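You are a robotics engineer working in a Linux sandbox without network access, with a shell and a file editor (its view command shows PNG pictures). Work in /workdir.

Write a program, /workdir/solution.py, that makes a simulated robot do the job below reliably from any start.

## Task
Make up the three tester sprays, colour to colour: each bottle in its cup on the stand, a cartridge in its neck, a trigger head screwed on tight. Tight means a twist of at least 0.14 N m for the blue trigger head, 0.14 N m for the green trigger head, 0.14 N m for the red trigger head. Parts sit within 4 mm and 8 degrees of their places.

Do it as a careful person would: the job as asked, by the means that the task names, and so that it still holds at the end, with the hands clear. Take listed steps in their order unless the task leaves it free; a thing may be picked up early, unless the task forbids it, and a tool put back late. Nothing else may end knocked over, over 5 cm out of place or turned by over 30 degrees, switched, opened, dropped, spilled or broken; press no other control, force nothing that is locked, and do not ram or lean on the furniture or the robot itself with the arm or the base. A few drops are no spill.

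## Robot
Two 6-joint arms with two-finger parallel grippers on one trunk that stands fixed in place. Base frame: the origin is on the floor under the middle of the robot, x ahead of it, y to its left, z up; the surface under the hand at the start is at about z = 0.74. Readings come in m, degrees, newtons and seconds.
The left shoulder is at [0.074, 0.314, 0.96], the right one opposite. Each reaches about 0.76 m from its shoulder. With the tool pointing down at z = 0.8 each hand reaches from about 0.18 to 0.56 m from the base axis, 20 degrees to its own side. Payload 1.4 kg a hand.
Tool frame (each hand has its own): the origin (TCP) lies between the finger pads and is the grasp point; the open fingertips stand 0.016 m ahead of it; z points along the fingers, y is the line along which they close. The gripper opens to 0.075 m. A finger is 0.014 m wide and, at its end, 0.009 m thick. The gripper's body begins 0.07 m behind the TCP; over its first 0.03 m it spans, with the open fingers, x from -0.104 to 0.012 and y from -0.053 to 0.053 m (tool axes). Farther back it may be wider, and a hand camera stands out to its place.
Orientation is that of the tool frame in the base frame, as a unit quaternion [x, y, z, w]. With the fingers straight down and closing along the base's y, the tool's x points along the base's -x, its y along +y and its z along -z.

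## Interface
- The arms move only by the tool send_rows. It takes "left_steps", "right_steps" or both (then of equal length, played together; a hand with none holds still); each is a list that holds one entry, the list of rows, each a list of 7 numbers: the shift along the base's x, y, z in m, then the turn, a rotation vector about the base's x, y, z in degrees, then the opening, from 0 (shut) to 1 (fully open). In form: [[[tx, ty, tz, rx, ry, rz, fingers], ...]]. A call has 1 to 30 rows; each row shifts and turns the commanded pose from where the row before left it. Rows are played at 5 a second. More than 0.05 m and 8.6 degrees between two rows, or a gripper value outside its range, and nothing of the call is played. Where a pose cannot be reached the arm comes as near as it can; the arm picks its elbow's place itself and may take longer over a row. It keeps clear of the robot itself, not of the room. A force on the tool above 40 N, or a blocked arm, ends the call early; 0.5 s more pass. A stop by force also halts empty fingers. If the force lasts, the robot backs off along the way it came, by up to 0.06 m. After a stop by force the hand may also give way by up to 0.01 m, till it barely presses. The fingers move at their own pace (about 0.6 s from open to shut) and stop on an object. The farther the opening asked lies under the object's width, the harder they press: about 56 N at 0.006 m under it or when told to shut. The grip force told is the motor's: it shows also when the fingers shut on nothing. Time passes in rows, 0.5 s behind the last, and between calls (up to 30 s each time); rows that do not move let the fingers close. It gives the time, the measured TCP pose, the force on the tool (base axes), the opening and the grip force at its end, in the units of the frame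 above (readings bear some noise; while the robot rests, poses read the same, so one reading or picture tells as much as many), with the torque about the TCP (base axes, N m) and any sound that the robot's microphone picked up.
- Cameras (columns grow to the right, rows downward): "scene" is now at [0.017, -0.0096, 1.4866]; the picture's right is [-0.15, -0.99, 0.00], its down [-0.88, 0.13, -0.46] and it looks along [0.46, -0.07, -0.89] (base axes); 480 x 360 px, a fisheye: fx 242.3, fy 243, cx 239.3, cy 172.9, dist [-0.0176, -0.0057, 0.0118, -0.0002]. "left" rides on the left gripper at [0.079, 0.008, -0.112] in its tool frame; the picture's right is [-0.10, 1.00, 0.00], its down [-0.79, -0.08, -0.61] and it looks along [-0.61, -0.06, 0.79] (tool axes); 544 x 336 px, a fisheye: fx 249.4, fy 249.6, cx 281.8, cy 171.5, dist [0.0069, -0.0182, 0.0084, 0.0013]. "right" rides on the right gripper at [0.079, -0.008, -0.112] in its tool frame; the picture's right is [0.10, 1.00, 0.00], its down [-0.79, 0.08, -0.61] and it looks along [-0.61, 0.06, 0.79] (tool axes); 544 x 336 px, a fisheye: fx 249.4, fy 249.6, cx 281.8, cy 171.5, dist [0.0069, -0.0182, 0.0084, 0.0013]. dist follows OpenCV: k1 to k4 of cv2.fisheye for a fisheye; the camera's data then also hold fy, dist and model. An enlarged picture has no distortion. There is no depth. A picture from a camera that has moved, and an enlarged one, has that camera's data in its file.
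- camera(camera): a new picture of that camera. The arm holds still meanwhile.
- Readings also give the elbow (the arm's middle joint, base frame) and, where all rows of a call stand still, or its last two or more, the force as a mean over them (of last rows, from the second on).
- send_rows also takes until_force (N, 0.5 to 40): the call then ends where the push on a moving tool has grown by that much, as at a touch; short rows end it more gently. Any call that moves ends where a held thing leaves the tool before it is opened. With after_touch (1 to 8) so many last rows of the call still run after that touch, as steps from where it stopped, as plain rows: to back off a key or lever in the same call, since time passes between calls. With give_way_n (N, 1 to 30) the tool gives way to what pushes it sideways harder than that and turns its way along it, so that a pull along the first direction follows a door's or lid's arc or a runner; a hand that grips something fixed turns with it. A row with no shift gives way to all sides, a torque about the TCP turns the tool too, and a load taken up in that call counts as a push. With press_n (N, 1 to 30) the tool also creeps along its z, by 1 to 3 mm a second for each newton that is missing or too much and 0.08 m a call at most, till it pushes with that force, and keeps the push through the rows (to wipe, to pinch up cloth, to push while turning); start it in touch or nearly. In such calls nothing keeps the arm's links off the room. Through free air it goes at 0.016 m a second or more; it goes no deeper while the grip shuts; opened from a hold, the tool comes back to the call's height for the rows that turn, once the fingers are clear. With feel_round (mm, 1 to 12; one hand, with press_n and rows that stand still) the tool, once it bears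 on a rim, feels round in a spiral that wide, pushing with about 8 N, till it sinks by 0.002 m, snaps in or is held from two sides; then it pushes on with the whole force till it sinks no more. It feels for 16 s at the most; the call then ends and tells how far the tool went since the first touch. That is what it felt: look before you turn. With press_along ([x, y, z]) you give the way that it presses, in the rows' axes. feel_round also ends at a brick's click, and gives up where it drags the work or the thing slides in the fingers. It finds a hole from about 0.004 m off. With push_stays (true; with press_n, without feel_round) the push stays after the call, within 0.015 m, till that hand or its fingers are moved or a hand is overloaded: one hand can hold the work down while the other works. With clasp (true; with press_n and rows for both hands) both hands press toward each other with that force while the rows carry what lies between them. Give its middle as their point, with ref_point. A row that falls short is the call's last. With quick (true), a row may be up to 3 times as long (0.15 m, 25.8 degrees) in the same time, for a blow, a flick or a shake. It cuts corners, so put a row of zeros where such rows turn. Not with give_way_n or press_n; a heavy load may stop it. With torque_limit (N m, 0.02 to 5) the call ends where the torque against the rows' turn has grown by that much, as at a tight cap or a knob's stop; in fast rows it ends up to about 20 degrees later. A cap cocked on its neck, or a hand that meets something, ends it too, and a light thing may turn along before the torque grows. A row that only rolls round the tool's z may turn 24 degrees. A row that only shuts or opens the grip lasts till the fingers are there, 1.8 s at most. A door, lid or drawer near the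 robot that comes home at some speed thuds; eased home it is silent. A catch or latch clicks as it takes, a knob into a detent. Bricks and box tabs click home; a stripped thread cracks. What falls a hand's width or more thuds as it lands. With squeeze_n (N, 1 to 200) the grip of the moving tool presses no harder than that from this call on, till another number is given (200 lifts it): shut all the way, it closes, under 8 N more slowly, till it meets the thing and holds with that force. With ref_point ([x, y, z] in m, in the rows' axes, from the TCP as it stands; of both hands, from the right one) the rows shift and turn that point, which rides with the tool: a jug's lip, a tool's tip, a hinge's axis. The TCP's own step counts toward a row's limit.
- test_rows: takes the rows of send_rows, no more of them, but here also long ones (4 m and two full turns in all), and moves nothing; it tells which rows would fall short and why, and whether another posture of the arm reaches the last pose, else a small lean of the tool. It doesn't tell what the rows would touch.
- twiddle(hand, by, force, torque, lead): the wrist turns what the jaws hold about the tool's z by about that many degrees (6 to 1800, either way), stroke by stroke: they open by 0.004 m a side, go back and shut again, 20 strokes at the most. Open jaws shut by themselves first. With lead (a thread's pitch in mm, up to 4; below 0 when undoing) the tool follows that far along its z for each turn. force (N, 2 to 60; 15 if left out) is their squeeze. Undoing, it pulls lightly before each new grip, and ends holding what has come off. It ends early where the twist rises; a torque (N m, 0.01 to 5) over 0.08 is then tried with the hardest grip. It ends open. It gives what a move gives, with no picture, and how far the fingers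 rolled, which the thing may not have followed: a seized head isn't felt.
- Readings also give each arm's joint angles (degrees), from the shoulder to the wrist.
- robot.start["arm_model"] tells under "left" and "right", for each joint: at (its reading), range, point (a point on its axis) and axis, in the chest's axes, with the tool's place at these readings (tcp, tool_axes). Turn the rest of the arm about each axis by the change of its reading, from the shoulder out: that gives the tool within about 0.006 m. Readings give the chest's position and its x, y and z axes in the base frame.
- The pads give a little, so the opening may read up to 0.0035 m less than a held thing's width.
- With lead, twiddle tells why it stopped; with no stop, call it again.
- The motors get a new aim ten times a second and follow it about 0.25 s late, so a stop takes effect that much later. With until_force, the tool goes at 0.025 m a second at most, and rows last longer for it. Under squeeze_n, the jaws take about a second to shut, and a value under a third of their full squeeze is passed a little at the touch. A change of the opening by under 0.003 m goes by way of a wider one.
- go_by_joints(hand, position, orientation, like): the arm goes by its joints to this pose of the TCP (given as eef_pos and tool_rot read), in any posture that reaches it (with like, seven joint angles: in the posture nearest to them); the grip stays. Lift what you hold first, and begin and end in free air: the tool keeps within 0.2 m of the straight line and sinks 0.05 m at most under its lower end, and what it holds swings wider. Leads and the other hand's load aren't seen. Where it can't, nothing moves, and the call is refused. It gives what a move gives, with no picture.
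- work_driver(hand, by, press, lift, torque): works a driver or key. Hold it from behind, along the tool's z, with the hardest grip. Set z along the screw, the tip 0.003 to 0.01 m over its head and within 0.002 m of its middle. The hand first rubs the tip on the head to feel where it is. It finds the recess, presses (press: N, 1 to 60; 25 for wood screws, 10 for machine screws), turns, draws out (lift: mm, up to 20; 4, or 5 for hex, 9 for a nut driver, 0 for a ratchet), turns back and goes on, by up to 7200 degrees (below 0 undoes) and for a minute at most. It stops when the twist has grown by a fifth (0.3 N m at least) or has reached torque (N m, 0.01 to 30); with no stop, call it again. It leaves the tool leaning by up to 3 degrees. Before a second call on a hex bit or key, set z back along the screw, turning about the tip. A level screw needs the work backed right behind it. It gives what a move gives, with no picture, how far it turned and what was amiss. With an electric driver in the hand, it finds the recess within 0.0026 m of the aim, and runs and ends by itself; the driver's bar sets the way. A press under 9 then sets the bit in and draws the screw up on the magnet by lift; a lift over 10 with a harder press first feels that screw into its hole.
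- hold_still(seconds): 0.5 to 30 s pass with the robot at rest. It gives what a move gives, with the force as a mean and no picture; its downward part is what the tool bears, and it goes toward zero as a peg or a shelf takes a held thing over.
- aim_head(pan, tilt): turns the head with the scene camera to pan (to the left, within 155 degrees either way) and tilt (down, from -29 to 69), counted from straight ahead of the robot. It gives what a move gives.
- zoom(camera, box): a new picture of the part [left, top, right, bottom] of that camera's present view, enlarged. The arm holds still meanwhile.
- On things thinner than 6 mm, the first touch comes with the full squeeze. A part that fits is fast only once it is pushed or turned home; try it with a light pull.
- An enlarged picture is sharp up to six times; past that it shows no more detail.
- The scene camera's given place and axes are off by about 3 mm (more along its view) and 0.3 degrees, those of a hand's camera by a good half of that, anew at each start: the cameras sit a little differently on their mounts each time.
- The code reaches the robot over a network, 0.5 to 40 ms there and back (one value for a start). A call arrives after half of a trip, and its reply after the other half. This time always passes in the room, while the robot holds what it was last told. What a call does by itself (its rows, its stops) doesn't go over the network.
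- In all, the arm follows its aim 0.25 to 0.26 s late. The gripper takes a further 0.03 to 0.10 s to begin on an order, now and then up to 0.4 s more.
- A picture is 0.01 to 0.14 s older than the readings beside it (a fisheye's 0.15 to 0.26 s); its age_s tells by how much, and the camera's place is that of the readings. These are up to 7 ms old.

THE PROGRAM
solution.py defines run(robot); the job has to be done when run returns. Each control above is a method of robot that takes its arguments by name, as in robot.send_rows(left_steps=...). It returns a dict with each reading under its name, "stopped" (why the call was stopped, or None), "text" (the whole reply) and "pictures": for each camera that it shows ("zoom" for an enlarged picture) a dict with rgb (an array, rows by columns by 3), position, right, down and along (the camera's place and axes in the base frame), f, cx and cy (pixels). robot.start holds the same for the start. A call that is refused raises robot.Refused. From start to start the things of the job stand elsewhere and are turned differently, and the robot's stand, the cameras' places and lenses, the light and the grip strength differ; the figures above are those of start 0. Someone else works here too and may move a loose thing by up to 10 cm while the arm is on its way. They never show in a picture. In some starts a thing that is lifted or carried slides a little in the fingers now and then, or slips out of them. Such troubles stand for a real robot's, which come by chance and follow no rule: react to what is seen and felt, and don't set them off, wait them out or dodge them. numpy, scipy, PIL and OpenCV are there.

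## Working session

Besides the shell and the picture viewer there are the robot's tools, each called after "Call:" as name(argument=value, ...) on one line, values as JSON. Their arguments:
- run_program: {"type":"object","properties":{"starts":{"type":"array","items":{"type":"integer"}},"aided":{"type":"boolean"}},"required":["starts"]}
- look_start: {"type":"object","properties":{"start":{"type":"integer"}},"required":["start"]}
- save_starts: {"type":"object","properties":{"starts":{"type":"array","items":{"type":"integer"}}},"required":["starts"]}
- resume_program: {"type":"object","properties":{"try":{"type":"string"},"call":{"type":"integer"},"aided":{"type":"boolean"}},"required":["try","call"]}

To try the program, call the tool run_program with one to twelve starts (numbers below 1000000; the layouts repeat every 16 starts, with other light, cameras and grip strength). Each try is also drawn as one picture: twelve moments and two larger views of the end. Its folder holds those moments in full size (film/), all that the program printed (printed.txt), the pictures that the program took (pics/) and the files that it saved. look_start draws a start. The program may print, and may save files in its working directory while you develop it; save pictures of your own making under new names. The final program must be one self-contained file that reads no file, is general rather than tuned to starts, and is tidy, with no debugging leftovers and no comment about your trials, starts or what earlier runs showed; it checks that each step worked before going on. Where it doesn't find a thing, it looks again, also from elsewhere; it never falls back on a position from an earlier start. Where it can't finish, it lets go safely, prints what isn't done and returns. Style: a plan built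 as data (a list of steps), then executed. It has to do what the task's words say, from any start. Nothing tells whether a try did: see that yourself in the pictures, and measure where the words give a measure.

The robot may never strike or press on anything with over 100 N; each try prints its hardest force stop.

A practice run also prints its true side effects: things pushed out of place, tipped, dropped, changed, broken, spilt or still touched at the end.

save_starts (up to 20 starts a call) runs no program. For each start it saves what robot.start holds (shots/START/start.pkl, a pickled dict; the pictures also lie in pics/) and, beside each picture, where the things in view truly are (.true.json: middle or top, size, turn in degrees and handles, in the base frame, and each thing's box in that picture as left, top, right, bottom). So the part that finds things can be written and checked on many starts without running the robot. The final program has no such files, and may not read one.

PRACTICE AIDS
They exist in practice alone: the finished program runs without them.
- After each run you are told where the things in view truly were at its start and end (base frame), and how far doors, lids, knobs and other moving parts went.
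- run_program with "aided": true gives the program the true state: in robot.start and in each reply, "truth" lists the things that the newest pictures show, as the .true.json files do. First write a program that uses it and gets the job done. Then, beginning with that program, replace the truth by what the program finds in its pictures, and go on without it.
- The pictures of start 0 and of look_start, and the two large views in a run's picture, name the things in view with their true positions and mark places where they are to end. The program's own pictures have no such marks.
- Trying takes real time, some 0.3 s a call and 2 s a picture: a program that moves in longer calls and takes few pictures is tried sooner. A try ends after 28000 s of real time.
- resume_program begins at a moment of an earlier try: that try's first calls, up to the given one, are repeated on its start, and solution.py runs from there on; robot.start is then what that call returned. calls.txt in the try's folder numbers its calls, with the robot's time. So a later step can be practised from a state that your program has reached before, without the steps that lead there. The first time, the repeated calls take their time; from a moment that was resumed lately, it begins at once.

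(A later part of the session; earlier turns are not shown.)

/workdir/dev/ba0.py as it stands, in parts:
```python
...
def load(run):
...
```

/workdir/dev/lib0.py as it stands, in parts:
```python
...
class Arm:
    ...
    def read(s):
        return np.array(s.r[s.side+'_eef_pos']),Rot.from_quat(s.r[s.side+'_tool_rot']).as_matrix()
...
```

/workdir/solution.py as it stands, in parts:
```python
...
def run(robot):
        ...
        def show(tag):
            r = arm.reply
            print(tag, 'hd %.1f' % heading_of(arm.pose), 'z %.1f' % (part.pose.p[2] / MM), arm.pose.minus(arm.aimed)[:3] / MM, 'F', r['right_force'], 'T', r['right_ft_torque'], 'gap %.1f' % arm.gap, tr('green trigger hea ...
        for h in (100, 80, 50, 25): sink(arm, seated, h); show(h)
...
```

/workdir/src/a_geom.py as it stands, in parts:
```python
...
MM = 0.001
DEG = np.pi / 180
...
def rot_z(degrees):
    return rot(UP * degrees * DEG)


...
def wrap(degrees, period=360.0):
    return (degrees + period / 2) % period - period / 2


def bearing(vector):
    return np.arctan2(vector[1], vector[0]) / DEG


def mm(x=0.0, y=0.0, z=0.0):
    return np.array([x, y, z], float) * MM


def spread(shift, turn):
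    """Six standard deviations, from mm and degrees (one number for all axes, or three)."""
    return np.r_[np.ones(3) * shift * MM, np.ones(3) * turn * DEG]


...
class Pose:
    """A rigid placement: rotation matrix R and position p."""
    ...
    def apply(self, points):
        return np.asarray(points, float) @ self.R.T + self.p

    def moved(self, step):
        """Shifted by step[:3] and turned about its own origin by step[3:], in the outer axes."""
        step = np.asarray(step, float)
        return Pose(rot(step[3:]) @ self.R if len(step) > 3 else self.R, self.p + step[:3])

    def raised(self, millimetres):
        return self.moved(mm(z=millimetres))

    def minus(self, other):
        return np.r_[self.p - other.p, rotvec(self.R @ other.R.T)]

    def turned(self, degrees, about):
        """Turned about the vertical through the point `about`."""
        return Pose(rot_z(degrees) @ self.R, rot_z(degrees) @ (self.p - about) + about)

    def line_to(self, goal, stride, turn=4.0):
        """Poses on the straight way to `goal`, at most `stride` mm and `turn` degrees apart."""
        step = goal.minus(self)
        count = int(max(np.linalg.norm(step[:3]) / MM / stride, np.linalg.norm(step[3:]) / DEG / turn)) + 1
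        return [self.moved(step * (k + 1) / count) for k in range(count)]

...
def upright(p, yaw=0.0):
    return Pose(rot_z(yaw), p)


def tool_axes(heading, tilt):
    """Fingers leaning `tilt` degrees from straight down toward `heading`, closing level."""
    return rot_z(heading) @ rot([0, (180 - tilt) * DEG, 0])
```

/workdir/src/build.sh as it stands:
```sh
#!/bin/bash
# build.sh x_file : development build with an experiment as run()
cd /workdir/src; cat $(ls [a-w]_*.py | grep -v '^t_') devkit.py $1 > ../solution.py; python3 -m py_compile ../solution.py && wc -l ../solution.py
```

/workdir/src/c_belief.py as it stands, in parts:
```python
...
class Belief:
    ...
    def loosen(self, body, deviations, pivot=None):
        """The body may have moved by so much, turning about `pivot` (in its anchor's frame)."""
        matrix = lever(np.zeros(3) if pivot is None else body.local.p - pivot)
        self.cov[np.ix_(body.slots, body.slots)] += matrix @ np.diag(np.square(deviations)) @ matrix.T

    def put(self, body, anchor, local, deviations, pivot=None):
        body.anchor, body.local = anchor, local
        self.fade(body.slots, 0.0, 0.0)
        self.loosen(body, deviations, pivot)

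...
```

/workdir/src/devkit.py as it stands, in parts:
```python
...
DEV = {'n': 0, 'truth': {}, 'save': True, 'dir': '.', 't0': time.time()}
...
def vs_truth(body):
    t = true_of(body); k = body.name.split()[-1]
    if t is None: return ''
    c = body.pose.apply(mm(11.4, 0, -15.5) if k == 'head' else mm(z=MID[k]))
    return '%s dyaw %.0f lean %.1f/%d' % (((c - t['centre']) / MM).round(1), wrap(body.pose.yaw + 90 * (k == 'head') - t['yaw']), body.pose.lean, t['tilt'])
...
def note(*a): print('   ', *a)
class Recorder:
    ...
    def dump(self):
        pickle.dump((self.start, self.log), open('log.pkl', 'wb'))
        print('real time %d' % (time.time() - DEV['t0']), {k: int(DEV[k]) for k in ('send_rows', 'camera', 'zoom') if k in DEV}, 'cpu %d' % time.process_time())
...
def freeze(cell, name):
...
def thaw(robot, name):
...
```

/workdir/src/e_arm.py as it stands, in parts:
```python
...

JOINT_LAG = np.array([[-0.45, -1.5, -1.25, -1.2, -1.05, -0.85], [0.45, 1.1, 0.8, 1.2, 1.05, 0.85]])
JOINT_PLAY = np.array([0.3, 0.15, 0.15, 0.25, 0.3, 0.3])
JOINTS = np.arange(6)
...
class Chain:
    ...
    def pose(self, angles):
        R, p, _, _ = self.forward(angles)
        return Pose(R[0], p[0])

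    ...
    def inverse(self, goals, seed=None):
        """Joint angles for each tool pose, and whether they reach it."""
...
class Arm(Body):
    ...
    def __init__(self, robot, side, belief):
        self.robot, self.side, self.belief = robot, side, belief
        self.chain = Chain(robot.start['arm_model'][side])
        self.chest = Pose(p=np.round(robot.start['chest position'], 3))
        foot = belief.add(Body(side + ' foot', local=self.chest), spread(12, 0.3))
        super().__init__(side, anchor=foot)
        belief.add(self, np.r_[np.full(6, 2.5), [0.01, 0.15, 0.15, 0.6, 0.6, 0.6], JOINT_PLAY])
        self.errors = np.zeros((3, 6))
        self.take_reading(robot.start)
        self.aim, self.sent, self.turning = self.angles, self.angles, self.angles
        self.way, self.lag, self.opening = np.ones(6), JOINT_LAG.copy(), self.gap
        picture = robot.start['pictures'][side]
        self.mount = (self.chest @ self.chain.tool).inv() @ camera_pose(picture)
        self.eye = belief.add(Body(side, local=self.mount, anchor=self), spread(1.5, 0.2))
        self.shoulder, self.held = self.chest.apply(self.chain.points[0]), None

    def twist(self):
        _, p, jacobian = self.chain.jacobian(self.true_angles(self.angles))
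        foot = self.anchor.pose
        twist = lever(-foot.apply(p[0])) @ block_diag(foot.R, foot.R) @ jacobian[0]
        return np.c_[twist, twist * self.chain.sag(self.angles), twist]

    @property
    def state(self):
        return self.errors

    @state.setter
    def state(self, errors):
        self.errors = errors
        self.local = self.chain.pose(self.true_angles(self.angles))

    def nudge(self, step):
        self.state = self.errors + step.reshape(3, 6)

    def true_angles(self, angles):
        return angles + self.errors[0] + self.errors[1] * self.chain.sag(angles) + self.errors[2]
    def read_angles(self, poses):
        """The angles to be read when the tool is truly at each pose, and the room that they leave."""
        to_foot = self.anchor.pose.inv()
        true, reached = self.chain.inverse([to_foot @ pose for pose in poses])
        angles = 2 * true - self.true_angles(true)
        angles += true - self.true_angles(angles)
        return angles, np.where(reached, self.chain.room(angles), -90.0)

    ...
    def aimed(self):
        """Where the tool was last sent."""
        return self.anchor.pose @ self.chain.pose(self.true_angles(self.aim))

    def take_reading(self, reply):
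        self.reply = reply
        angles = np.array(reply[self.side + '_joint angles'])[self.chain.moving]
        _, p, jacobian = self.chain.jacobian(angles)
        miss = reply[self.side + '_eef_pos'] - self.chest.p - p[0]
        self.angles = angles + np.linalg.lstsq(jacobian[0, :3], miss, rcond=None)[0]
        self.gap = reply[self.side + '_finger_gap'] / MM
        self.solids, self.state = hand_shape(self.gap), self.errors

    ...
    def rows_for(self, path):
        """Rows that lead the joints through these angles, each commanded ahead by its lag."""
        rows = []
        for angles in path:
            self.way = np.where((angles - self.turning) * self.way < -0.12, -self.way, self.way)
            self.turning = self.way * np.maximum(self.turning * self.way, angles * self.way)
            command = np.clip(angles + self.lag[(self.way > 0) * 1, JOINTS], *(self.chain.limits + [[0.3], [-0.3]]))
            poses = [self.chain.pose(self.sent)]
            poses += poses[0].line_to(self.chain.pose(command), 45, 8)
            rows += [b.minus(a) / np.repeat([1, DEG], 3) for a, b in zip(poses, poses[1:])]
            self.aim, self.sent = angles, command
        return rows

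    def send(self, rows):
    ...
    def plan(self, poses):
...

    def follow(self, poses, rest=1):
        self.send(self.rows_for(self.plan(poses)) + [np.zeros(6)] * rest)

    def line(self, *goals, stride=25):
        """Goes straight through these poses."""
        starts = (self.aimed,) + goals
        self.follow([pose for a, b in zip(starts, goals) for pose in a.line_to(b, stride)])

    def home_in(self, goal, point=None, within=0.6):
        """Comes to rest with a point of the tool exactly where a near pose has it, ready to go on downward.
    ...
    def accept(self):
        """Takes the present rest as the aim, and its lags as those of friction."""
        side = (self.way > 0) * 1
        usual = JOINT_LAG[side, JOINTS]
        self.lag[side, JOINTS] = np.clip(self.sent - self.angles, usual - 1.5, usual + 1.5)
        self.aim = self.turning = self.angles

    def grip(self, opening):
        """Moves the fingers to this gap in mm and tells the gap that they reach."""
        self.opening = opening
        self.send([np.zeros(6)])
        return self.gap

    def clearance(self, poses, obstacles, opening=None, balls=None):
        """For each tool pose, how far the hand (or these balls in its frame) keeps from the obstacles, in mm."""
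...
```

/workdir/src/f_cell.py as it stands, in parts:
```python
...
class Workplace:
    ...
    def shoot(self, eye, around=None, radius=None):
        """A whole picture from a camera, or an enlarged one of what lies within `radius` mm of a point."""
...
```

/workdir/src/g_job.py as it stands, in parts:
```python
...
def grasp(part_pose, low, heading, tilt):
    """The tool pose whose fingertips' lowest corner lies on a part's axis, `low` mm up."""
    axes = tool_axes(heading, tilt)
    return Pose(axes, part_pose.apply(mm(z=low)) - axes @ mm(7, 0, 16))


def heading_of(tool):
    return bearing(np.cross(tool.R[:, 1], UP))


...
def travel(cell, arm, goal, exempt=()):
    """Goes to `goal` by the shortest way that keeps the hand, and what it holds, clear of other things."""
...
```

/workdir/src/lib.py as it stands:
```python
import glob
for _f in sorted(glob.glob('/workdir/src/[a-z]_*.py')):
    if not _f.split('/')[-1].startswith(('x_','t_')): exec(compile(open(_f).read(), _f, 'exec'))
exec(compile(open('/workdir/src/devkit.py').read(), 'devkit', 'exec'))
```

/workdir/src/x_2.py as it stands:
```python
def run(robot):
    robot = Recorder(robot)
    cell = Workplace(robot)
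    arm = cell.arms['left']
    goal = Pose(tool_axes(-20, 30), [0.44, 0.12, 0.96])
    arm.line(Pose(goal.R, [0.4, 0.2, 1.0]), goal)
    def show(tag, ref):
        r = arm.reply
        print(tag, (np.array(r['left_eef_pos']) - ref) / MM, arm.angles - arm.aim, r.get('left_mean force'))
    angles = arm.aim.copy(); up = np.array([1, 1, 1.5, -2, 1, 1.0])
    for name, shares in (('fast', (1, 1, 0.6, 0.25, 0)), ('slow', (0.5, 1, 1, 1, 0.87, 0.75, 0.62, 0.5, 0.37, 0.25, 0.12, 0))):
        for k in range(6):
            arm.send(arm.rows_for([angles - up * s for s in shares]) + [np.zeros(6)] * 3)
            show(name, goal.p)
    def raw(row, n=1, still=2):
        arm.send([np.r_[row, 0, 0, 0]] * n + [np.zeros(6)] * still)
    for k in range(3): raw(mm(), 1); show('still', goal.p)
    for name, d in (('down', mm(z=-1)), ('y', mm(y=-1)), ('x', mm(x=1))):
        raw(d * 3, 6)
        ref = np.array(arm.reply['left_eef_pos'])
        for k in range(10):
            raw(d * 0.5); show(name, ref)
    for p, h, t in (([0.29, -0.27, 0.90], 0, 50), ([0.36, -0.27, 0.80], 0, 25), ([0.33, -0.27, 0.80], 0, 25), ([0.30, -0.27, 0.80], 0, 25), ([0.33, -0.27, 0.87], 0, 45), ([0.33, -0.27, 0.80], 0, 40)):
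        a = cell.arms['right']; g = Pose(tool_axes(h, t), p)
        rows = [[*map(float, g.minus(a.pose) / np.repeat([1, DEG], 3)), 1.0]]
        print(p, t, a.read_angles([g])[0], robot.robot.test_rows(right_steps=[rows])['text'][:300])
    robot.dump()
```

```bash
cd /workdir; cat runs/009_start4/printed.txt | cut -c1-220 | tail -70; tail -25 runs/009_start4/calls.txt | cut -c1-200
```

```text
         creep [-0.57  1.71 -3.86  0.46  0.49  0.21]
         creep [-0.59  0.24 -0.06  0.19  0.23 -0.2 ]
  look 1 right [] 613s
    part moved by [-2.77  2.58  0.01  0.17 -0.12 -0.56] [1.  2.3 0.3] dyaw 1 lean 0.3/0
         creep [-0.68  0.56 -0.43 -0.2  -0.13  0.51]
  look 2 right [] 618s
    part moved by [-0.08 -0.37 -0.21  0.14  0.12 -0.12] [1.  2.3 0.3] dyaw 1 lean 0.2/0
    at grip [-0.56  0.41  1.53 -0.23 -0.16  0.34]
    gap 34.7 [-0.56  0.41  1.03 -0.24 -0.14  0.34] 52.9
    gap 34.7
         creep [ 3.51  2.34  3.86  0.76 -0.91 -0.35]
         creep [ 1.09  1.79  3.13  0.64 -0.55  0.24]
         creep [ 1.21  1.29  3.24  0.63 -0.52  0.3 ]
         creep [-2.61 -1.53  1.55  0.12  0.13  0.2 ]
         creep [-2.65 -1.86  1.75  0.1   0.14  0.29]
         creep [-1.7  -1.75  3.13  0.1  -0.08  0.43]
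  look 3 right+leftZ [sta:65 gbot:54 rbot:68 ghea:89] 654s
    miss [ -2.83   0.17 -10.77] sd [1.19 1.67 0.36 0.75 0.56 0.94] slid [-0.    0.18  0.03 -0.28 -0.22  0.04] [ 0.3  2.7 -0.8] dyaw -0 lean 0.8/1
         creep [-1.06  2.85  0.14  0.12 -0.27 -0.06]
         creep [ 1.18 -0.02 -0.04  0.1  -0.25 -0.38]
         creep [ 1.11  0.23  0.05  0.07 -0.34  0.18]
         creep [-0.37  0.08 -0.22  0.01 -0.12  0.29]
  look 4 right+leftZ [sta:52 gbot:52 ghea:87] 668s
    miss [0.69 0.3  0.29] sd [0.93 1.39 0.32 0.62 0.44 0.86] slid [-0.06  0.02  0.03 -0.07  0.05 -0.01] [-0.2  3.2 -0.9] dyaw -0 lean 0.1/0
    sink 100 [ 1.11  1.17 -0.08 -0.    0.15 -0.19] [5.4, 3.1, 2.8]
100 hd 44.6 z 979.7 [ 0.69  1.03 -0.08] F [5.4, 3.1, 2.8] T [-0.05, 0.08, 0.05] gap 34.7 ([0.44, -0.001, 0.964], -45.0, 1) ([0.446, 0.007, 0.817], -73.0, 0) ([0.442, 0.005, 0.76], -72.0, 0)
    sink 80 [ 0.28  0.9  -1.22 -0.06  0.2  -0.14] [6.2, 3.3, 1.7]
80 hd 44.6 z 958.6 [-0.13  0.75 -1.22] F [6.2, 3.3, 1.7] T [-0.02, 0.09, 0.09] gap 34.7 ([0.439, -0.001, 0.942], -45.0, 1) ([0.446, 0.007, 0.817], -73.0, 0) ([0.442, 0.005, 0.76], -72.0, 0)
    sink 50 [-0.35  0.97  3.54  0.35 -0.08 -0.24] [1.6, -0.2, 1.9]
50 hd 44.5 z 933.4 [-0.77  0.83  3.54] F [1.6, -0.2, 1.9] T [-0.01, 0.07, 0.08] gap 34.7 ([0.439, -0.001, 0.918], -45.0, 0) ([0.446, 0.007, 0.817], -73.0, 0) ([0.442, 0.005, 0.76], -72.0, 0)
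    sink 25 [-0.03  1.54  7.96  0.65 -0.48 -0.2 ] [0.6, -0.8, 2.3]
25 hd 44.6 z 912.9 [-0.45  1.4   7.96] F [0.6, -0.8, 2.3] T [-0.04, 0.09, 0.11] gap 34.7 ([0.439, 0.0, 0.898], -45.0, 0) ([0.447, 0.007, 0.817], -73.0, 0) ([0.442, 0.005, 0.76], -72.0, 0)
ccw hd 99.3 z 912.6 [-0.51 -2.01  7.75] F [-6.9, -2.1, -1.4] T [-0.05, -0.08, -0.07] gap 34.7 ([0.449, -0.006, 0.897], 9.0, 1) ([0.447, 0.007, 0.817], -73.0, 0) ([0.442, 0.005, 0.76], -72.0, 0)
frozen cell.pkl at call 31
    sink 15 [ 6.   -1.78  8.33  0.01 -1.08 54.83] [0.7, 1.1, 2.6]
15 hd 99.6 z 903.2 [ 1.37 -0.82  8.33] F [0.7, 1.1, 2.6] T [-0.12, 0.1, -0.08] gap 34.7 ([0.452, -0.005, 0.888], 10.0, 1) ([0.447, 0.007, 0.817], -73.0, 1) ([0.442, 0.005, 0.76], -72.0, 0)
    sink 10 [ 6.15 -1.68  7.31  0.01 -1.22 54.84] [0.0, -0.7, 3.1]
10 hd 99.6 z 897.2 [ 1.53 -0.72  7.31] F [0.0, -0.7, 3.1] T [-0.13, 0.09, -0.06] gap 34.7 ([0.452, -0.005, 0.882], 10.0, 2) ([0.447, 0.007, 0.817], -73.0, 1) ([0.442, 0.005, 0.76], -72.0, 0)
    sink 6 [ 7.27 -0.98  8.17  0.02 -1.36 54.85] [-0.1, 0.6, 2.5]
6 hd 99.6 z 894.0 [ 2.65 -0.01  8.17] F [-0.1, 0.6, 2.5] T [-0.11, 0.07, -0.02] gap 34.7 ([0.453, -0.004, 0.879], 10.0, 2) ([0.448, 0.007, 0.817], -73.0, 1) ([0.442, 0.005, 0.76], -72.0, 0)
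    sink 3 [ 7.18 -1.47  9.27  0.01 -1.37 54.8 ] [0.4, -0.1, 2.9]
3 hd 99.6 z 892.1 [ 2.57 -0.51  9.27] F [0.4, -0.1, 2.9] T [-0.09, 0.09, -0.04] gap 34.7 ([0.453, -0.005, 0.877], 10.0, 2) ([0.448, 0.007, 0.817], -73.0, 1) ([0.442, 0.005, 0.76], -72.0, 0)
    sink 0 [ 6.71 -1.58  8.6   0.01 -1.24 54.82] [-1.1, 0.7, 2.1]
0 hd 99.6 z 888.5 [ 2.09 -0.61  8.6 ] F [-1.1, 0.7, 2.1] T [-0.1, 0.09, -0.06] gap 34.7 ([0.452, -0.005, 0.874], 10.0, 2) ([0.448, 0.007, 0.817], -73.0, 1) ([0.442, 0.005, 0.76], -72.0, 0)
    sink -3 [ 8.14 -0.68  8.54  0.01 -1.44 54.83] [0.6, -0.4, 2.3]
-3 hd 99.6 z 885.4 [3.52 0.29 8.55] F [0.6, -0.4, 2.3] T [-0.09, 0.09, -0.08] gap 34.7 ([0.454, -0.004, 0.871], 10.0, 2) ([0.449, 0.007, 0.817], -73.0, 2) ([0.442, 0.005, 0.76], -72.0, 0)
  look 5 right+leftZ [gbot:50 ghea:80] 707s
cw hd 85.2 z 875.5 [-1.23  2.33 -0.51] F [7.0, 2.8, 1.6] T [-0.03, 0.12, 0.11] gap 34.7 ([0.446, -0.004, 0.86], -5.0, 0) ([0.447, 0.006, 0.817], -77.0, 0) ([0.442, 0.005, 0.76], -72.0, 0)
cw hd 70.2 z 875.8 [-0.39  2.46 -0.21] F [7.6, 3.2, 0.9] T [-0.05, 0.11, 0.1] gap 34.7 ([0.443, -0.004, 0.86], -20.0, 0) ([0.447, 0.006, 0.817], -77.0, 0) ([0.442, 0.005, 0.76], -72.0, 0)
cw hd 55.4 z 875.4 [-0.28  2.42 -0.63] F [6.9, 3.2, 0.2] T [-0.03, 0.07, 0.16] gap 34.7 ([0.441, -0.002, 0.86], -35.0, 0) ([0.447, 0.007, 0.817], -77.0, 0) ([0.442, 0.005, 0.76], -72.0, 0)
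cw hd 40.2 z 875.6 [ 0.41  2.54 -0.39] F [6.2, 3.8, 1.1] T [-0.05, 0.13, 0.15] gap 34.7 ([0.439, 0.0, 0.86], -50.0, 0) ([0.447, 0.007, 0.817], -77.0, 0) ([0.442, 0.005, 0.76], -72.0, 0)
cw hd 25.3 z 880.1 [0.55 1.41 4.03] F [-3.6, -4.0, -2.3] T [0.08, -0.14, 0.11] gap 34.7 ([0.437, 0.002, 0.865], -65.0, 0) ([0.447, 0.006, 0.823], -77.0, 0) ([0.442, 0.005, 0.76], -72.0, 0)
cw hd 10.2 z 882.4 [0.42 0.96 6.41] F [-3.5, -5.4, -2.7] T [0.08, -0.12, 0.12] gap 34.7 ([0.436, 0.004, 0.868], -80.0, 0) ([0.447, 0.006, 0.825], -77.0, 0) ([0.442, 0.005, 0.76], -72.0, 0)
cw hd -5.0 z 882.4 [0.96 0.33 6.35] F [-3.4, -6.4, -1.6] T [0.04, -0.11, 0.12] gap 34.7 ([0.436, 0.007, 0.868], -95.0, 0) ([0.447, 0.006, 0.826], -77.0, 0) ([0.442, 0.005, 0.76], -72.0, 0)
cw hd -19.9 z 882.7 [ 0.62 -0.61  6.64] F [-4.6, -7.8, -2.5] T [0.06, -0.07, 0.11] gap 34.7 ([0.436, 0.01, 0.868], -110.0, 0) ([0.447, 0.006, 0.826], -77.0, 0) ([0.442, 0.005, 0.76], -72.0, 0)
  look 6 right+leftZ [sta:66 gbot:50 ghea:88] 742s
open hd -19.5 z 883.7 [ 0.82 -1.01  7.17] F [-0.5, -0.9, 0.0] T [0.02, -0.03, 0.01] gap 60.5 ([0.437, 0.01, 0.859], -108.0, 0) ([0.447, 0.006, 0.817], -75.0, 0) ([0.442, 0.005, 0.76], -72.0, 0)
real time 747 {'send_rows': 112, 'camera': 14, 'zoom': 10} cpu 9
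287 526.4 s zoom
288 529.0 s send_rows
289 530.5 s send_rows
290 532.3 s send_rows
291 534.1 s send_rows
292 537.9 s send_rows
293 539.0 s send_rows
294 540.0 s send_rows
295 541.0 s send_rows
296 542.0 s send_rows
297 542.9 s send_rows
298 543.9 s send_rows
299 543.9 s camera
300 544.0 s zoom
301 546.9 s send_rows
302 548.4 s send_rows
303 550.0 s send_rows
304 551.6 s send_rows
305 553.3 s send_rows
306 554.9 s send_rows
307 556.5 s send_rows
308 558.1 s send_rows
309 558.1 s camera
310 558.2 s zoom
311 561.1 s send_rows
```

View /workdir/start0/pics/000_scene.png

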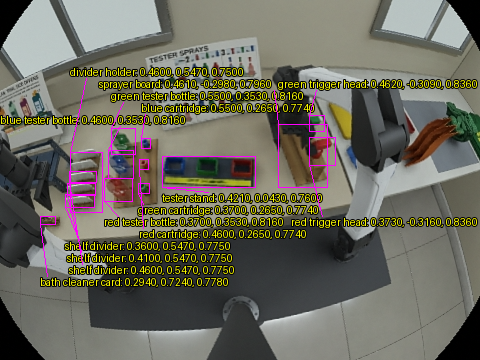

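```bash
cd /workdir/src; cat > t_roll.py <<'EOF'
exec(open('/workdir/src/lib.py').read())
import json, glob
cell=thaw(None,'../runs/007_start4/cell.pkl')
print(cell.arms['right'].chain.limits)
for s in range(16):
    t=json.load(open(glob.glob('/workdir/shots/%d/**/*scene*.true.json'%s,recursive=True)[0]))
    t=t['things'] if isinstance(t,dict) else t
    st=[x for x in t if x['name']=='tester stand'][0]
    P=upright([*st['centre'][:2],0.74],st['yaw'])
    out=[]
    for x in (-118,0,118):
        p=P.apply(mm(x,5.9,9))
        ds=[np.linalg.norm((p-a.shoulder)[:2]) for a in cell.arms.values()]
        out.append('%.3f/%.3f'%tuple(ds))
    print(s,st['centre'],st['yaw'],out)
a=cell.arms['right']; a.errors[:]=0; a.anchor.local=a.chest
for z in (0.875,0.895,0.92,0.945,0.96):
    print('z',z)
    for d in (0.38,0.42,0.46,0.5,0.54):
        p=a.shoulder*[1,1,0]+[d*0.8,d*0.6,z]
        print('  d',d,np.array([a.read_angles([Pose(tool_axes(36.9,t),p)])[1][0] for t in (0,4,8,12,16,20,25)]).round())
EOF
python3 t_roll.py
```

```text
[[-148.  -88.    2.  -88.    2. -118.]
 [ 173.  118.  175.   88.  178.  118.]]
0 [0.421, 0.043, 0.76] -101.0 ['0.414/0.601', '0.449/0.501', '0.508/0.412']
1 [0.451, -0.002, 0.76] -81.0 ['0.421/0.562', '0.498/0.497', '0.589/0.454']
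2 [0.452, 0.046, 0.76] -93.0 ['0.426/0.615', '0.472/0.527', '0.540/0.453']
3 [0.451, 0.027, 0.76] -114.0 ['0.475/0.620', '0.483/0.512', '0.518/0.410']
4 [0.442, 0.005, 0.76] -72.0 ['0.395/0.547', '0.486/0.494', '0.587/0.467']
5 [0.455, 0.04, 0.76] -86.0 ['0.417/0.603', '0.478/0.526', '0.557/0.466']
6 [0.461, 0.021, 0.76] -98.0 ['0.454/0.608', '0.494/0.518', '0.557/0.440']
7 [0.456, 0.0, 0.76] -94.0 ['0.449/0.585', '0.502/0.501', '0.574/0.434']
8 [0.449, 0.03, 0.76] -78.0 ['0.401/0.580', '0.478/0.515', '0.569/0.472']
9 [0.424, 0.042, 0.76] -98.0 ['0.412/0.599', '0.451/0.503', '0.516/0.419']
10 [0.463, 0.027, 0.76] -98.0 ['0.453/0.614', '0.492/0.523', '0.554/0.445']
11 [0.437, 0.025, 0.76] -89.0 ['0.412/0.584', '0.471/0.502', '0.550/0.437']
12 [0.464, 0.002, 0.76] -81.0 ['0.431/0.574', '0.506/0.510', '0.595/0.467']
13 [0.439, 0.041, 0.76] -86.0 ['0.402/0.594', '0.464/0.514', '0.544/0.452']
14 [0.449, -0.005, 0.76] -84.0 ['0.426/0.563', '0.499/0.493', '0.586/0.445']
15 [0.442, 0.008, 0.76] -76.0 ['0.400/0.556', '0.485/0.496', '0.581/0.460']
z 0.875
  d 0.38 [25. 30. 36. 42. 48. 54. 52.]
  d 0.42 [17. 24. 31. 37. 44. 50. 58.]
  d 0.46 [ 4. 15. 23. 31. 38. 45. 54.]
  d 0.5 [-90. -90.  -1.  20.  30.  38.  48.]
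  d 0.54 [-90. -90. -90. -90. -90.  17.  33.]
z 0.895
  d 0.38 [21. 26. 32. 38. 44. 49. 55.]
  d 0.42 [13. 20. 27. 33. 40. 46. 54.]
  d 0.46 [-4. 10. 19. 27. 34. 41. 50.]
  d 0.5 [-90. -90. -90.  15.  25.  34.  44.]
  d 0.54 [-90. -90. -90. -90. -90.   9.  29.]
z 0.92
  d 0.38 [15. 21. 27. 33. 38. 44. 51.]
  d 0.42 [ 7. 15. 21. 28. 34. 41. 48.]
  d 0.46 [-90.   2.  13.  21.  29.  36.  45.]
  d 0.5 [-90. -90. -90.  -1.  19.  28.  39.]
  d 0.54 [-90. -90. -90. -90. -90. -90.  22.]
z 0.945
  d 0.38 [10. 16. 21. 27. 33. 38. 45.]
  d 0.42 [ 1.  9. 16. 22. 29. 35. 43.]
  d 0.46 [-90. -90.   5.  15.  23.  30.  39.]
  d 0.5 [-90. -90. -90. -90.  10.  22.  33.]
  d 0.54 [-90. -90. -90. -90. -90. -90.  11.]
z 0.96
  d 0.38 [ 6. 12. 18. 24. 29. 35. 42.]
  d 0.42 [-4.  4. 12. 19. 25. 32. 40.]
  d 0.46 [-90. -90.  -1.  10.  19.  27.  36.]
  d 0.5 [-90. -90. -90. -90. -90.  17.  29.]
  d 0.54 [-90. -90. -90. -90. -90. -90.  -3.]
```

```bash
cd /workdir/src; python3 - <<'EOF'
s=open('e_arm.py').read()
s=s.replace("JOINT_LAG = np.array([[-0.45, -1.5, -1.25, -1.2, -1.05, -0.85], [0.45, 1.1, 0.8, 1.2, 1.05, 0.85]])","JOINT_LAG = np.array([[-0.38, -1.55, -1.45, -1.3, -1.05, -0.9], [0.43, 1.45, 0.8, 1.25, 1.25, 0.95]])")
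s=s.replace("""        self.way, self.lag, self.opening = np.ones(6), JOINT_LAG.copy(), self.gap
""","""        self.way, self.lag, self.opening = np.ones(6), JOINT_LAG.copy(), self.gap
        self.trim, self.run = np.zeros((2, 6))
""")
s=s.replace("""            self.way = np.where((angles - self.turning) * self.way < -0.12, -self.way, self.way)
            self.turning = self.way * np.maximum(self.turning * self.way, angles * self.way)
            command = np.clip(angles + self.lag[(self.way > 0) * 1, JOINTS], *(self.chain.limits + [[0.3], [-0.3]]))
""","""            onward = (angles - self.turning) * self.way > -0.12
            self.way = np.where(onward, self.way, -self.way)
            self.turning = self.way * np.maximum(self.turning * self.way, angles * self.way)
            self.run = onward * self.run + np.abs(angles - self.aim)
            self.trim = onward * self.trim * np.exp(-np.abs(angles - self.aim) / 15)
            command = np.clip(angles + self.lead + self.trim, *(self.chain.limits + [[0.3], [-0.3]]))
""")
s=s.replace("""    def follow(self, poses, rest=1):
        self.send(self.rows_for(self.plan(poses)) + [np.zeros(6)] * rest)
""","""    def follow(self, poses, free=True):
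        \"\"\"Goes through these poses. A `free` move meets nothing, and so tells the lags of the joints.\"\"\"
        before = self.angles
        self.send(self.rows_for(self.plan(poses)) + [np.zeros(6)])
        sliding = free & (self.run > 1.5) & ((self.angles - before) * self.way > 0.5)
        note('     lag', np.where(sliding, self.sent - self.angles - self.lead, np.nan), self.way) if DEV.get('lags') else 0  # DEV
        self.lag[(self.way > 0) * 1, JOINTS] += 0.15 * sliding * np.clip(self.sent - self.angles - self.lead, -0.5, 0.5)
""")
s=s.replace("""    def line(self, *goals, stride=25):
        \"\"\"Goes straight through these poses.\"\"\"
        starts = (self.aimed,) + goals
        self.follow([pose for a, b in zip(starts, goals) for pose in a.line_to(b, stride)])
""","""    def line(self, *goals, stride=25, free=True):
        \"\"\"Goes straight through these poses.\"\"\"
        starts = (self.aimed,) + goals
        self.follow([pose for a, b in zip(starts, goals) for pose in a.line_to(b, stride)], free)
""")
s=s.replace("""        \"\"\"Takes the present rest as the aim, and its lags as those of friction.\"\"\"
        side = (self.way > 0) * 1
        usual = JOINT_LAG[side, JOINTS]
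        self.lag[side, JOINTS] = np.clip(self.sent - self.angles, usual - 1.5, usual + 1.5)
        self.aim = self.turning = self.angles
""","""        \"\"\"Takes the present rest as the aim, so that the next step starts from it.\"\"\"
        self.trim = np.clip(self.sent - self.angles - self.lead, -1.5, 1.5)
        self.aim = self.turning = self.angles
""")
s=s.replace("""    def take_reading(self, reply):""","""    @property
    def lead(self):
        \"\"\"How far each joint has to be commanded ahead to go on in its present way.\"\"\"
        return self.lag[(self.way > 0) * 1, JOINTS]

    def take_reading(self, reply):""")
open('e_arm.py','w').write(s)
EOF
cat > x_4.py <<'EOF'
def tr(name):
    t = DEV['truth'].get(name); return t and (t['centre'], t['yaw'], t['tilt'])
def run(robot):
    robot = Recorder(robot)
    try:
        cell = thaw(robot, '/workdir/runs/009_start4/cell.pkl')
        for a in cell.arms.values(): a.trim, a.run = np.zeros((2, 6)); a.lag = JOINT_LAG.copy()
        arm = cell.arms['right']; part = cell.parts['head', 'green']; bottle = cell.parts['bottle', 'green']
        log = pickle.load(open('/workdir/runs/009_start4/log.pkl', 'rb'))[1]
        P = arm.chain.pose(arm.sent)
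        for name, kw, r in log[31:]:
            for row in kw.get('right_steps', [[]])[0]: P = P.moved(np.array(row[:6]) * np.repeat([1, DEG], 3))
        arm.take_reading(robot.start)
        arm.sent = arm.chain.inverse([P], arm.angles)[0][0]; arm.aim = arm.turning = arm.angles; arm.way = np.sign(arm.sent - arm.angles)
        print('lead', arm.sent - arm.angles)
        arm.held = None; arm.opening = 60
        cell.belief.put(part, bottle, Pose(rot_z(-198 - bottle.pose.yaw), mm(z=125.5)), spread((0.5, 0.5, 2), (0.5, 0.5, 5)))
        cell.belief.loosen(bottle, spread((0.5, 0.5, 0.1), (0.7, 0.7, 3)))
        arm.line(arm.aimed.raised(80))
        def look():
            cell.belief.loosen(part, spread((0.1, 0.1, 1), (0.1, 0.1, 4)))
            cell.belief.loosen(bottle, spread((0.3, 0.3, 0.1), (0.5, 0.5, 2)))
            cell.look([cell.shoot(arm.eye), cell.shoot(cell.arms['left'].eye, part.pose.p, 70)], [part])
            print('head local z %.2f yaw %.1f' % (part.local.p[2] / MM, part.pose.yaw), vs_truth(part))
        def show(tag):
            r = arm.reply
            print(tag, 'hd %.1f/%.1f' % (heading_of(arm.pose), heading_of(arm.aimed)), arm.pose.minus(arm.aimed)[:3] / MM, 'F', r['right_force'], 'T', r['right_ft_torque'], 'gap %.1f' % arm.gap, tr('green trigger head'), tr('green tester bottle'), tr('tester stand')[1])
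        radial = bearing(bottle.pose.p - arm.shoulder)
        for stroke in range(5):
            heading = radial + 5 + wrap(part.pose.yaw - radial - 5, 180)
            if heading < radial - 75: heading += 180
            tilt = 22
            travel(cell, arm, grasp(part.pose, 43, heading, tilt).raised(36))
            look()
            heading += wrap(part.pose.yaw - heading, 180)
            G = grasp(upright(part.pose.p), 43, heading, tilt)
            print('stroke', stroke, 'from', heading, 'room', arm.read_angles([G.turned(-a, part.pose.p) for a in range(0, 200, 20)])[1].round())
            arm.home_in(G.raised(30), within=1.2)
            arm.line(G, stride=10); show('down')
            arm.grip(0); show('grip')
            axis = part.pose.p; yaw0 = part.pose.yaw - heading_of(arm.pose); G = arm.aimed.raised(-1); turned = 0; tight = False
            while heading - turned > radial - 85:
                arm.follow([G.turned(-turned - 5 * (i + 1), axis) for i in range(3)], False); turned += 15; show('cw')
                if arm.reply['right_ft_torque'][2] > 0.36: tight = True; break
            cell.belief.put(part, bottle, Pose(rot_z(yaw0 + heading_of(arm.pose) - bottle.pose.yaw), part.local.p), spread((0.3, 0.3, 2), (0.3, 0.3, 5)))
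            if tight:
                freeze(cell, 'cell.pkl')
                break
            arm.grip(60); show('open')
            arm.line(arm.aimed.raised(36))
    except Trouble as t:
        print('TROUBLE', t)
    finally:
        robot.dump()
EOF
./build.sh x_4.py
```

```text
1339 ../solution.py
```

Call:
resume_program(try="009_start4", call=311, aided=true)

```text
start 4: the program ran to its end; ended at 573 s after 9 calls; force stops 0; side effects: tester head green is still touched; picture: runs/010_start4/film.png
truly, at the start (base frame, m): tester stand middle [0.442, 0.005, 0.76], turned -72.0 degrees; blue tester bottle middle [0.453, 0.354, 0.816], turned -90.0 degrees; blue cartridge middle [0.543, 0.266, 0.774], turned -90.0 degrees; green tester bottle middle [0.543, 0.354, 0.816], turned -90.0 degrees; green cartridge middle [0.363, 0.266, 0.774], turned -90.0 degrees; red tester bottle middle [0.363, 0.354, 0.816], turned -90.0 degrees; red cartridge middle [0.453, 0.266, 0.774], turned -90.0 degrees; blue trigger head middle [0.546, -0.284, 0.836], turned -5.0 degrees; green trigger head middle [0.456, -0.276, 0.836], turned -5.0 degrees; red trigger head middle [0.366, -0.269, 0.836], turned -5.0 degrees; sprayer board middle [0.457, -0.265, 0.796], turned -95.0 degrees; blue dishcloth middle [0.381, -0.602, 0.753]; shelf divider middle [0.36, 0.547, 0.775], turned 0.0 degrees; yellow tray middle [0.58, -0.602, 0.752], turned -90.0 degrees; shelf divider middle [0.41, 0.547, 0.775], turned 0.0 degrees; shelf divider middle [0.46, 0.547, 0.775], turned 0.0 degrees
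truly, at the end (base frame, m): tester stand middle [0.442, 0.005, 0.76], turned -72.0 degrees; blue tester bottle middle [0.41, 0.119, 0.817], turned -70.0 degrees; blue cartridge middle [0.411, 0.118, 0.869], turned -119.0 degrees; green tester bottle middle [0.448, 0.007, 0.819], turned -77.0 degrees; green cartridge middle [0.449, 0.007, 0.872], turned -173.0 degrees; red tester bottle middle [0.484, -0.105, 0.817], turned -71.0 degrees; red cartridge middle [0.483, -0.105, 0.869], turned -60.0 degrees; blue trigger head middle [0.546, -0.284, 0.836], turned -5.0 degrees; green trigger head middle [0.439, 0.013, 0.861], turned -123.0 degrees; red trigger head middle [0.366, -0.269, 0.836], turned -5.0 degrees; tester leaflet middle [0.722, 0.033, 0.873], turned -92.0 degrees; sprayer board middle [0.457, -0.265, 0.796], turned -95.0 degrees; bottle board middle [0.452, 0.316, 0.756], turned -90.0 degrees; shelf divider middle [0.36, 0.547, 0.775], turned 0.0 degrees; shelf divider middle [0.41, 0.547, 0.775], turned 0.0 degrees; shelf divider middle [0.46, 0.547, 0.775], turned 0.0 degrees
lead [ 0.66  1.39 -1.6   1.55  0.9   1.36]
  look 1 right+leftZ [] 139s
head local z 124.77 yaw 161.6 [ 0.3  2.7 -0.9] dyaw -0 lean 0.2/0
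stroke 0 from -18.423331802809344 room [ 17.   1. -90. -90. -90. -90. -90. -90. -90. -90.]
         creep [ 0.17 -2.03  5.54  0.56 -0.17  0.1 ]
         creep [ 0.03 -0.    3.55  0.16 -0.45 -0.21]
down hd -18.5/-18.4 [ 0.78 -0.56 -1.03] F [8.7, 7.1, 3.1] T [-0.03, 0.13, 0.11] gap 60.2 ([0.437, 0.01, 0.859], -108.0, 0) ([0.447, 0.006, 0.817], -75.0, 0) -72.0
grip hd -18.5/-18.4 [ 1.08 -0.65 -0.25] F [5.1, 5.6, 0.8] T [0.01, 0.07, 0.06] gap 22.9 ([0.437, 0.011, 0.859], -108.0, 0) ([0.448, 0.007, 0.817], -75.0, 1) -72.0
cw hd -33.1/-33.4 [-0.78  0.41  0.76] F [-8.4, -7.8, -4.0] T [0.12, 0.0, 0.06] gap 23.2 ([0.439, 0.013, 0.861], -123.0, 1) ([0.448, 0.007, 0.819], -77.0, 1) -72.0
TROUBLE the right arm cannot reach [0.45 0.01 0.93]
real time 149 {'send_rows': 13, 'camera': 2, 'zoom': 2} cpu 3
```

```bash
cd /workdir/src; cat > t_roll2.py <<'EOF'
exec(open('/workdir/src/lib.py').read())
cell=thaw(None,'../runs/007_start4/cell.pkl')
a=cell.arms['right']; a.errors[:]=0; a.anchor.local=a.chest
hs=np.arange(-130,131,5)
for low,rise in ((5,0),(5,68),(43,0),(43,32)):
    print('low',low,'rise',rise)
    for d in (0.41,0.44,0.47,0.5,0.525):
        p=a.shoulder*[1,1,0]+[d*0.8,d*0.6,0.872+rise*MM]
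        row=[]
        for t in (0,10,15,20,25,30,40,50,60):
            room=a.read_angles([grasp(upright(p),low,36.9+h,t) for h in hs])[1]
            ok=hs[room>3]
            row.append('%d:%s'%(t,'%d..%d'%(ok.min(),ok.max()) if len(ok) else '-'))
        print('  d',d,' '.join(row))
EOF
python3 t_roll2.py
```

```text
low 5 rise 0
  d 0.41 0:-120..120 10:-115..115 15:-110..110 20:-110..110 25:-105..105 30:-105..105 40:-95..95 50:-90..90 60:-80..80
  d 0.44 0:-120..120 10:-115..115 15:-110..110 20:-110..110 25:-105..105 30:-100..100 40:-90..90 50:-85..85 60:-80..80
  d 0.47 0:-120..120 10:-115..115 15:-110..110 20:-100..100 25:-95..95 30:-90..90 40:-85..85 50:-85..85 60:-80..80
  d 0.5 0:-120..120 10:- 15:-80..80 20:-80..80 25:-80..80 30:-80..80 40:-80..80 50:-80..80 60:-75..75
  d 0.525 0:- 10:- 15:- 20:-50..50 25:-65..65 30:-70..70 40:-75..75 50:-75..75 60:-75..75
low 5 rise 68
  d 0.41 0:-120..120 10:-115..115 15:-100..100 20:-95..95 25:-90..90 30:-85..85 40:-85..85 50:-80..80 60:-75..75
  d 0.44 0:-120..120 10:-75..75 15:-80..80 20:-80..80 25:-80..80 30:-80..80 40:-80..80 50:-80..80 60:-75..75
  d 0.47 0:- 10:- 15:-55..55 20:-65..65 25:-70..70 30:-75..75 40:-75..75 50:-75..75 60:-75..75
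  d 0.5 0:- 10:- 15:- 20:-40..40 25:-55..55 30:-65..65 40:-70..70 50:-70..70 60:-70..70
  d 0.525 0:- 10:- 15:- 20:- 25:-30..30 30:-50..50 40:-65..65 50:-70..70 60:-70..70
low 43 rise 0
  d 0.41 0:-120..120 10:-115..115 15:-110..110 20:-110..110 25:-100..100 30:-95..95 40:-90..90 50:-85..85 60:-80..80
  d 0.44 0:-120..120 10:-115..115 15:-105..105 20:-95..95 25:-90..90 30:-90..90 40:-85..85 50:-80..80 60:-80..80
  d 0.47 0:-120..120 10:-75..75 15:-80..80 20:-80..80 25:-80..80 30:-80..80 40:-80..80 50:-80..80 60:-75..75
  d 0.5 0:- 10:- 15:-35..35 20:-60..60 25:-70..70 30:-70..70 40:-75..75 50:-75..75 60:-75..75
  d 0.525 0:- 10:- 15:- 20:-15..15 25:-50..50 30:-60..60 40:-70..70 50:-70..70 60:-70..70
low 43 rise 32
  d 0.41 0:-120..120 10:-110..110 15:-95..95 20:-90..90 25:-90..90 30:-85..85 40:-85..85 50:-80..80 60:-75..75
  d 0.44 0:-120..120 10:-75..75 15:-80..80 20:-80..80 25:-80..80 30:-80..80 40:-80..80 50:-80..80 60:-75..75
  d 0.47 0:- 10:- 15:-50..50 20:-65..65 25:-70..70 30:-75..75 40:-75..75 50:-75..75 60:-75..75
  d 0.5 0:- 10:- 15:- 20:-40..40 25:-55..55 30:-65..65 40:-70..70 50:-70..70 60:-70..70
  d 0.525 0:- 10:- 15:- 20:- 25:-30..30 30:-50..50 40:-60..60 50:-65..65 60:-70..70
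```

```bash
cd /workdir/src; python3 - <<'EOF'
s=open('x_4.py').read()
a=s.index("        for stroke in range(5):"); b=s.index("    except Trouble")
s=s[:a]+'''        tilt = 38
        for stroke in range(6):
            want = radial + 35 + wrap(part.pose.yaw - radial - 35, 180)
            heading = min(want, radial + 68)
            arm.opening = 75
            travel(cell, arm, grasp(part.pose, 47, heading, tilt).raised(30))
            look()
            want += wrap(part.pose.yaw - want, 180)
            heading = min(want, radial + 68)
            G = grasp(upright(part.pose.p), 47, heading, tilt)
            print('stroke', stroke, 'from', heading, 'head at', want, 'clear', arm.clearance([G], [part]), 'room', arm.read_angles([G.turned(-a, part.pose.p) for a in range(0, 200, 20)])[1].round())
            arm.line(G.raised(30), G, stride=10); show('down')
            arm.robot.send_rows(right_steps=[[[0] * 6 + [1.0]]], squeeze_n=25)
            arm.grip(0); show('grip')
            axis = part.pose.p; G = arm.aimed.raised(-1); turned = 0; tight = False
            while heading - turned > radial - 60:
                arm.follow([G.turned(-turned - 5 * (i + 1), axis) for i in range(3)], False); turned += 15; show('cw')
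                if arm.reply['right_ft_torque'][2] > 0.3: tight = True; break
            cell.belief.put(part, bottle, Pose(rot_z(part.pose.yaw - want + heading_of(arm.pose) - bottle.pose.yaw), part.local.p), spread((0.3, 0.3, 2), (0.3, 0.3, 8)))
            if tight:
                freeze(cell, 'cell.pkl')
                break
            arm.grip(60); show('open')
            arm.line(arm.aimed.raised(30))
'''+s[b:]
open('x_4.py','w').write(s)
EOF
./build.sh x_4.py
```

```text
1341 ../solution.py
```

Call:
resume_program(try="009_start4", call=311, aided=true)

```text
start 4: the program ran to its end; ended at 609 s after 26 calls; force stops 0; side effects: tester head green is still touched; picture: runs/011_start4/film.png
truly, at the start (base frame, m): tester stand middle [0.442, 0.005, 0.76], turned -72.0 degrees; blue tester bottle middle [0.453, 0.354, 0.816], turned -90.0 degrees; blue cartridge middle [0.543, 0.266, 0.774], turned -90.0 degrees; green tester bottle middle [0.543, 0.354, 0.816], turned -90.0 degrees; green cartridge middle [0.363, 0.266, 0.774], turned -90.0 degrees; red tester bottle middle [0.363, 0.354, 0.816], turned -90.0 degrees; red cartridge middle [0.453, 0.266, 0.774], turned -90.0 degrees; blue trigger head middle [0.546, -0.284, 0.836], turned -5.0 degrees; green trigger head middle [0.456, -0.276, 0.836], turned -5.0 degrees; red trigger head middle [0.366, -0.269, 0.836], turned -5.0 degrees; sprayer board middle [0.457, -0.265, 0.796], turned -95.0 degrees; blue dishcloth middle [0.381, -0.602, 0.753]; shelf divider middle [0.36, 0.547, 0.775], turned 0.0 degrees; yellow tray middle [0.58, -0.602, 0.752], turned -90.0 degrees; shelf divider middle [0.41, 0.547, 0.775], turned 0.0 degrees; shelf divider middle [0.46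, 0.547, 0.775], turned 0.0 degrees
truly, at the end (base frame, m): tester stand middle [0.442, 0.005, 0.76], turned -72.0 degrees; blue tester bottle middle [0.41, 0.119, 0.817], turned -70.0 degrees; blue cartridge middle [0.411, 0.118, 0.869], turned -119.0 degrees; green tester bottle middle [0.449, 0.005, 0.818], turned -77.0 degrees; green cartridge middle [0.45, 0.004, 0.87], turned -172.0 degrees; red tester bottle middle [0.484, -0.105, 0.817], turned -71.0 degrees; red cartridge middle [0.483, -0.105, 0.869], turned -60.0 degrees; blue trigger head middle [0.546, -0.284, 0.836], turned -5.0 degrees; green trigger head middle [0.458, -0.004, 0.857], turned 47.0 degrees; red trigger head middle [0.366, -0.269, 0.836], turned -5.0 degrees; tester leaflet middle [0.722, 0.033, 0.873], turned -92.0 degrees; sprayer board middle [0.457, -0.265, 0.796], turned -95.0 degrees; bottle board middle [0.452, 0.316, 0.756], turned -90.0 degrees; shelf divider middle [0.36, 0.547, 0.775], turned 0.0 degrees; shelf divider middle [0.41, 0.547, 0.775], turned 0.0 degrees; shelf divider middle [0.46, 0.547, 0.775], turned 0.0 degrees
8, 0.007, 0.817], -75.0, 1) -72.0
grip hd 106.5/106.6 [ 2.93 -2.59 -2.88] F [7.8, 3.7, 1.7] T [-0.04, 0.07, 0.0] gap 24.3 ([0.443, 0.026, 0.859], -158.0, 5) ([0.447, 0.011, 0.819], -75.0, 5) -72.0
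cw hd 91.4/91.6 [ 0.21 -2.78 -1.5 ] F [9.0, 2.8, 3.0] T [-0.04, 0.04, 0.16] gap 23.8 ([0.448, 0.026, 0.859], -176.0, 5) ([0.448, 0.011, 0.819], -74.0, 5) -72.0
cw hd 76.7/76.6 [-0.29 -3.09 -1.17] F [6.8, 2.6, 2.0] T [-0.07, 0.02, 0.13] gap 23.8 ([0.453, 0.025, 0.859], 170.0, 5) ([0.45, 0.011, 0.819], -74.0, 5) -72.0
cw hd 61.8/61.6 [-1.45 -2.89 -1.05] F [5.6, 3.1, 2.8] T [-0.12, 0.07, 0.16] gap 23.7 ([0.458, 0.024, 0.859], 154.0, 6) ([0.45, 0.011, 0.819], -73.0, 6) -72.0
cw hd 47.3/46.6 [-2.59 -3.18 -1.17] F [5.0, 3.4, 1.8] T [-0.17, 0.06, 0.13] gap 23.5 ([0.461, 0.021, 0.858], 139.0, 6) ([0.451, 0.01, 0.819], -72.0, 6) -72.0
cw hd 32.4/31.6 [-5.16 -2.2  -2.8 ] F [-6.1, -6.0, 1.1] T [-0.03, -0.11, 0.14] gap 23.4 ([0.464, 0.017, 0.858], 124.0, 5) ([0.451, 0.009, 0.819], -72.0, 5) -72.0
cw hd 17.6/16.6 [-6.33 -1.76 -2.9 ] F [-6.6, -6.4, 0.5] T [0.02, 0.0, 0.15] gap 23.4 ([0.465, 0.013, 0.858], 109.0, 5) ([0.451, 0.008, 0.819], -72.0, 5) -72.0
cw hd 2.6/1.6 [-6.41 -1.58 -3.2 ] F [-5.7, -8.2, 0.0] T [0.07, 0.08, 0.15] gap 23.4 ([0.466, 0.008, 0.858], 94.0, 5) ([0.452, 0.007, 0.819], -72.0, 5) -72.0
cw hd -12.3/-13.4 [-6.3  -0.71 -3.36] F [-5.2, -7.6, 1.0] T [0.08, 0.09, 0.12] gap 23.6 ([0.466, 0.003, 0.858], 79.0, 5) ([0.452, 0.006, 0.819], -73.0, 5) -72.0
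cw hd -27.8/-28.4 [-5.33  0.22 -3.2 ] F [-6.6, -9.7, 0.5] T [0.04, 0.08, 0.12] gap 23.6 ([0.465, -0.002, 0.858], 64.0, 5) ([0.451, 0.004, 0.819], -74.0, 5) -72.0
open hd -28.3/-28.4 [-2.47  0.    0.61] F [-5.1, -7.4, -3.6] T [0.06, 0.06, 0.09] gap 60.2 ([0.456, 0.002, 0.857], 65.0, 1) ([0.446, 0.006, 0.817], -72.0, 1) -72.0
  look 2 right+leftZ [sta:69 gbot:68] 75s
head local z 122.90 yaw -24.5 [ 1.6  2.1 -0.9] dyaw 1 lean 0.5/0
stroke 1 from 106.61389697969835 head at 155.50605779241414 clear [3.58] room [ 21.  43.  56.  62.  62.  54.  38.  14. -90. -90.]
down hd 107.0/106.6 [ 0.12  2.69 -3.94] F [9.3, 4.8, 2.4] T [-0.11, 0.07, -0.1] gap 75.2 ([0.457, 0.002, 0.857], 65.0, 0) ([0.447, 0.007, 0.817], -72.0, 0) -72.0
   ! stopped in row 1 (right hand): the held thing left the tool; the commanded pose is now the measured one
TROUBLE the right arm stopped: stopped in row 1 (right hand): the held thing left the tool; the commanded pose is now the measured one
real time 81 {'send_rows': 62, 'camera': 5, 'zoom': 4} cpu 5
```

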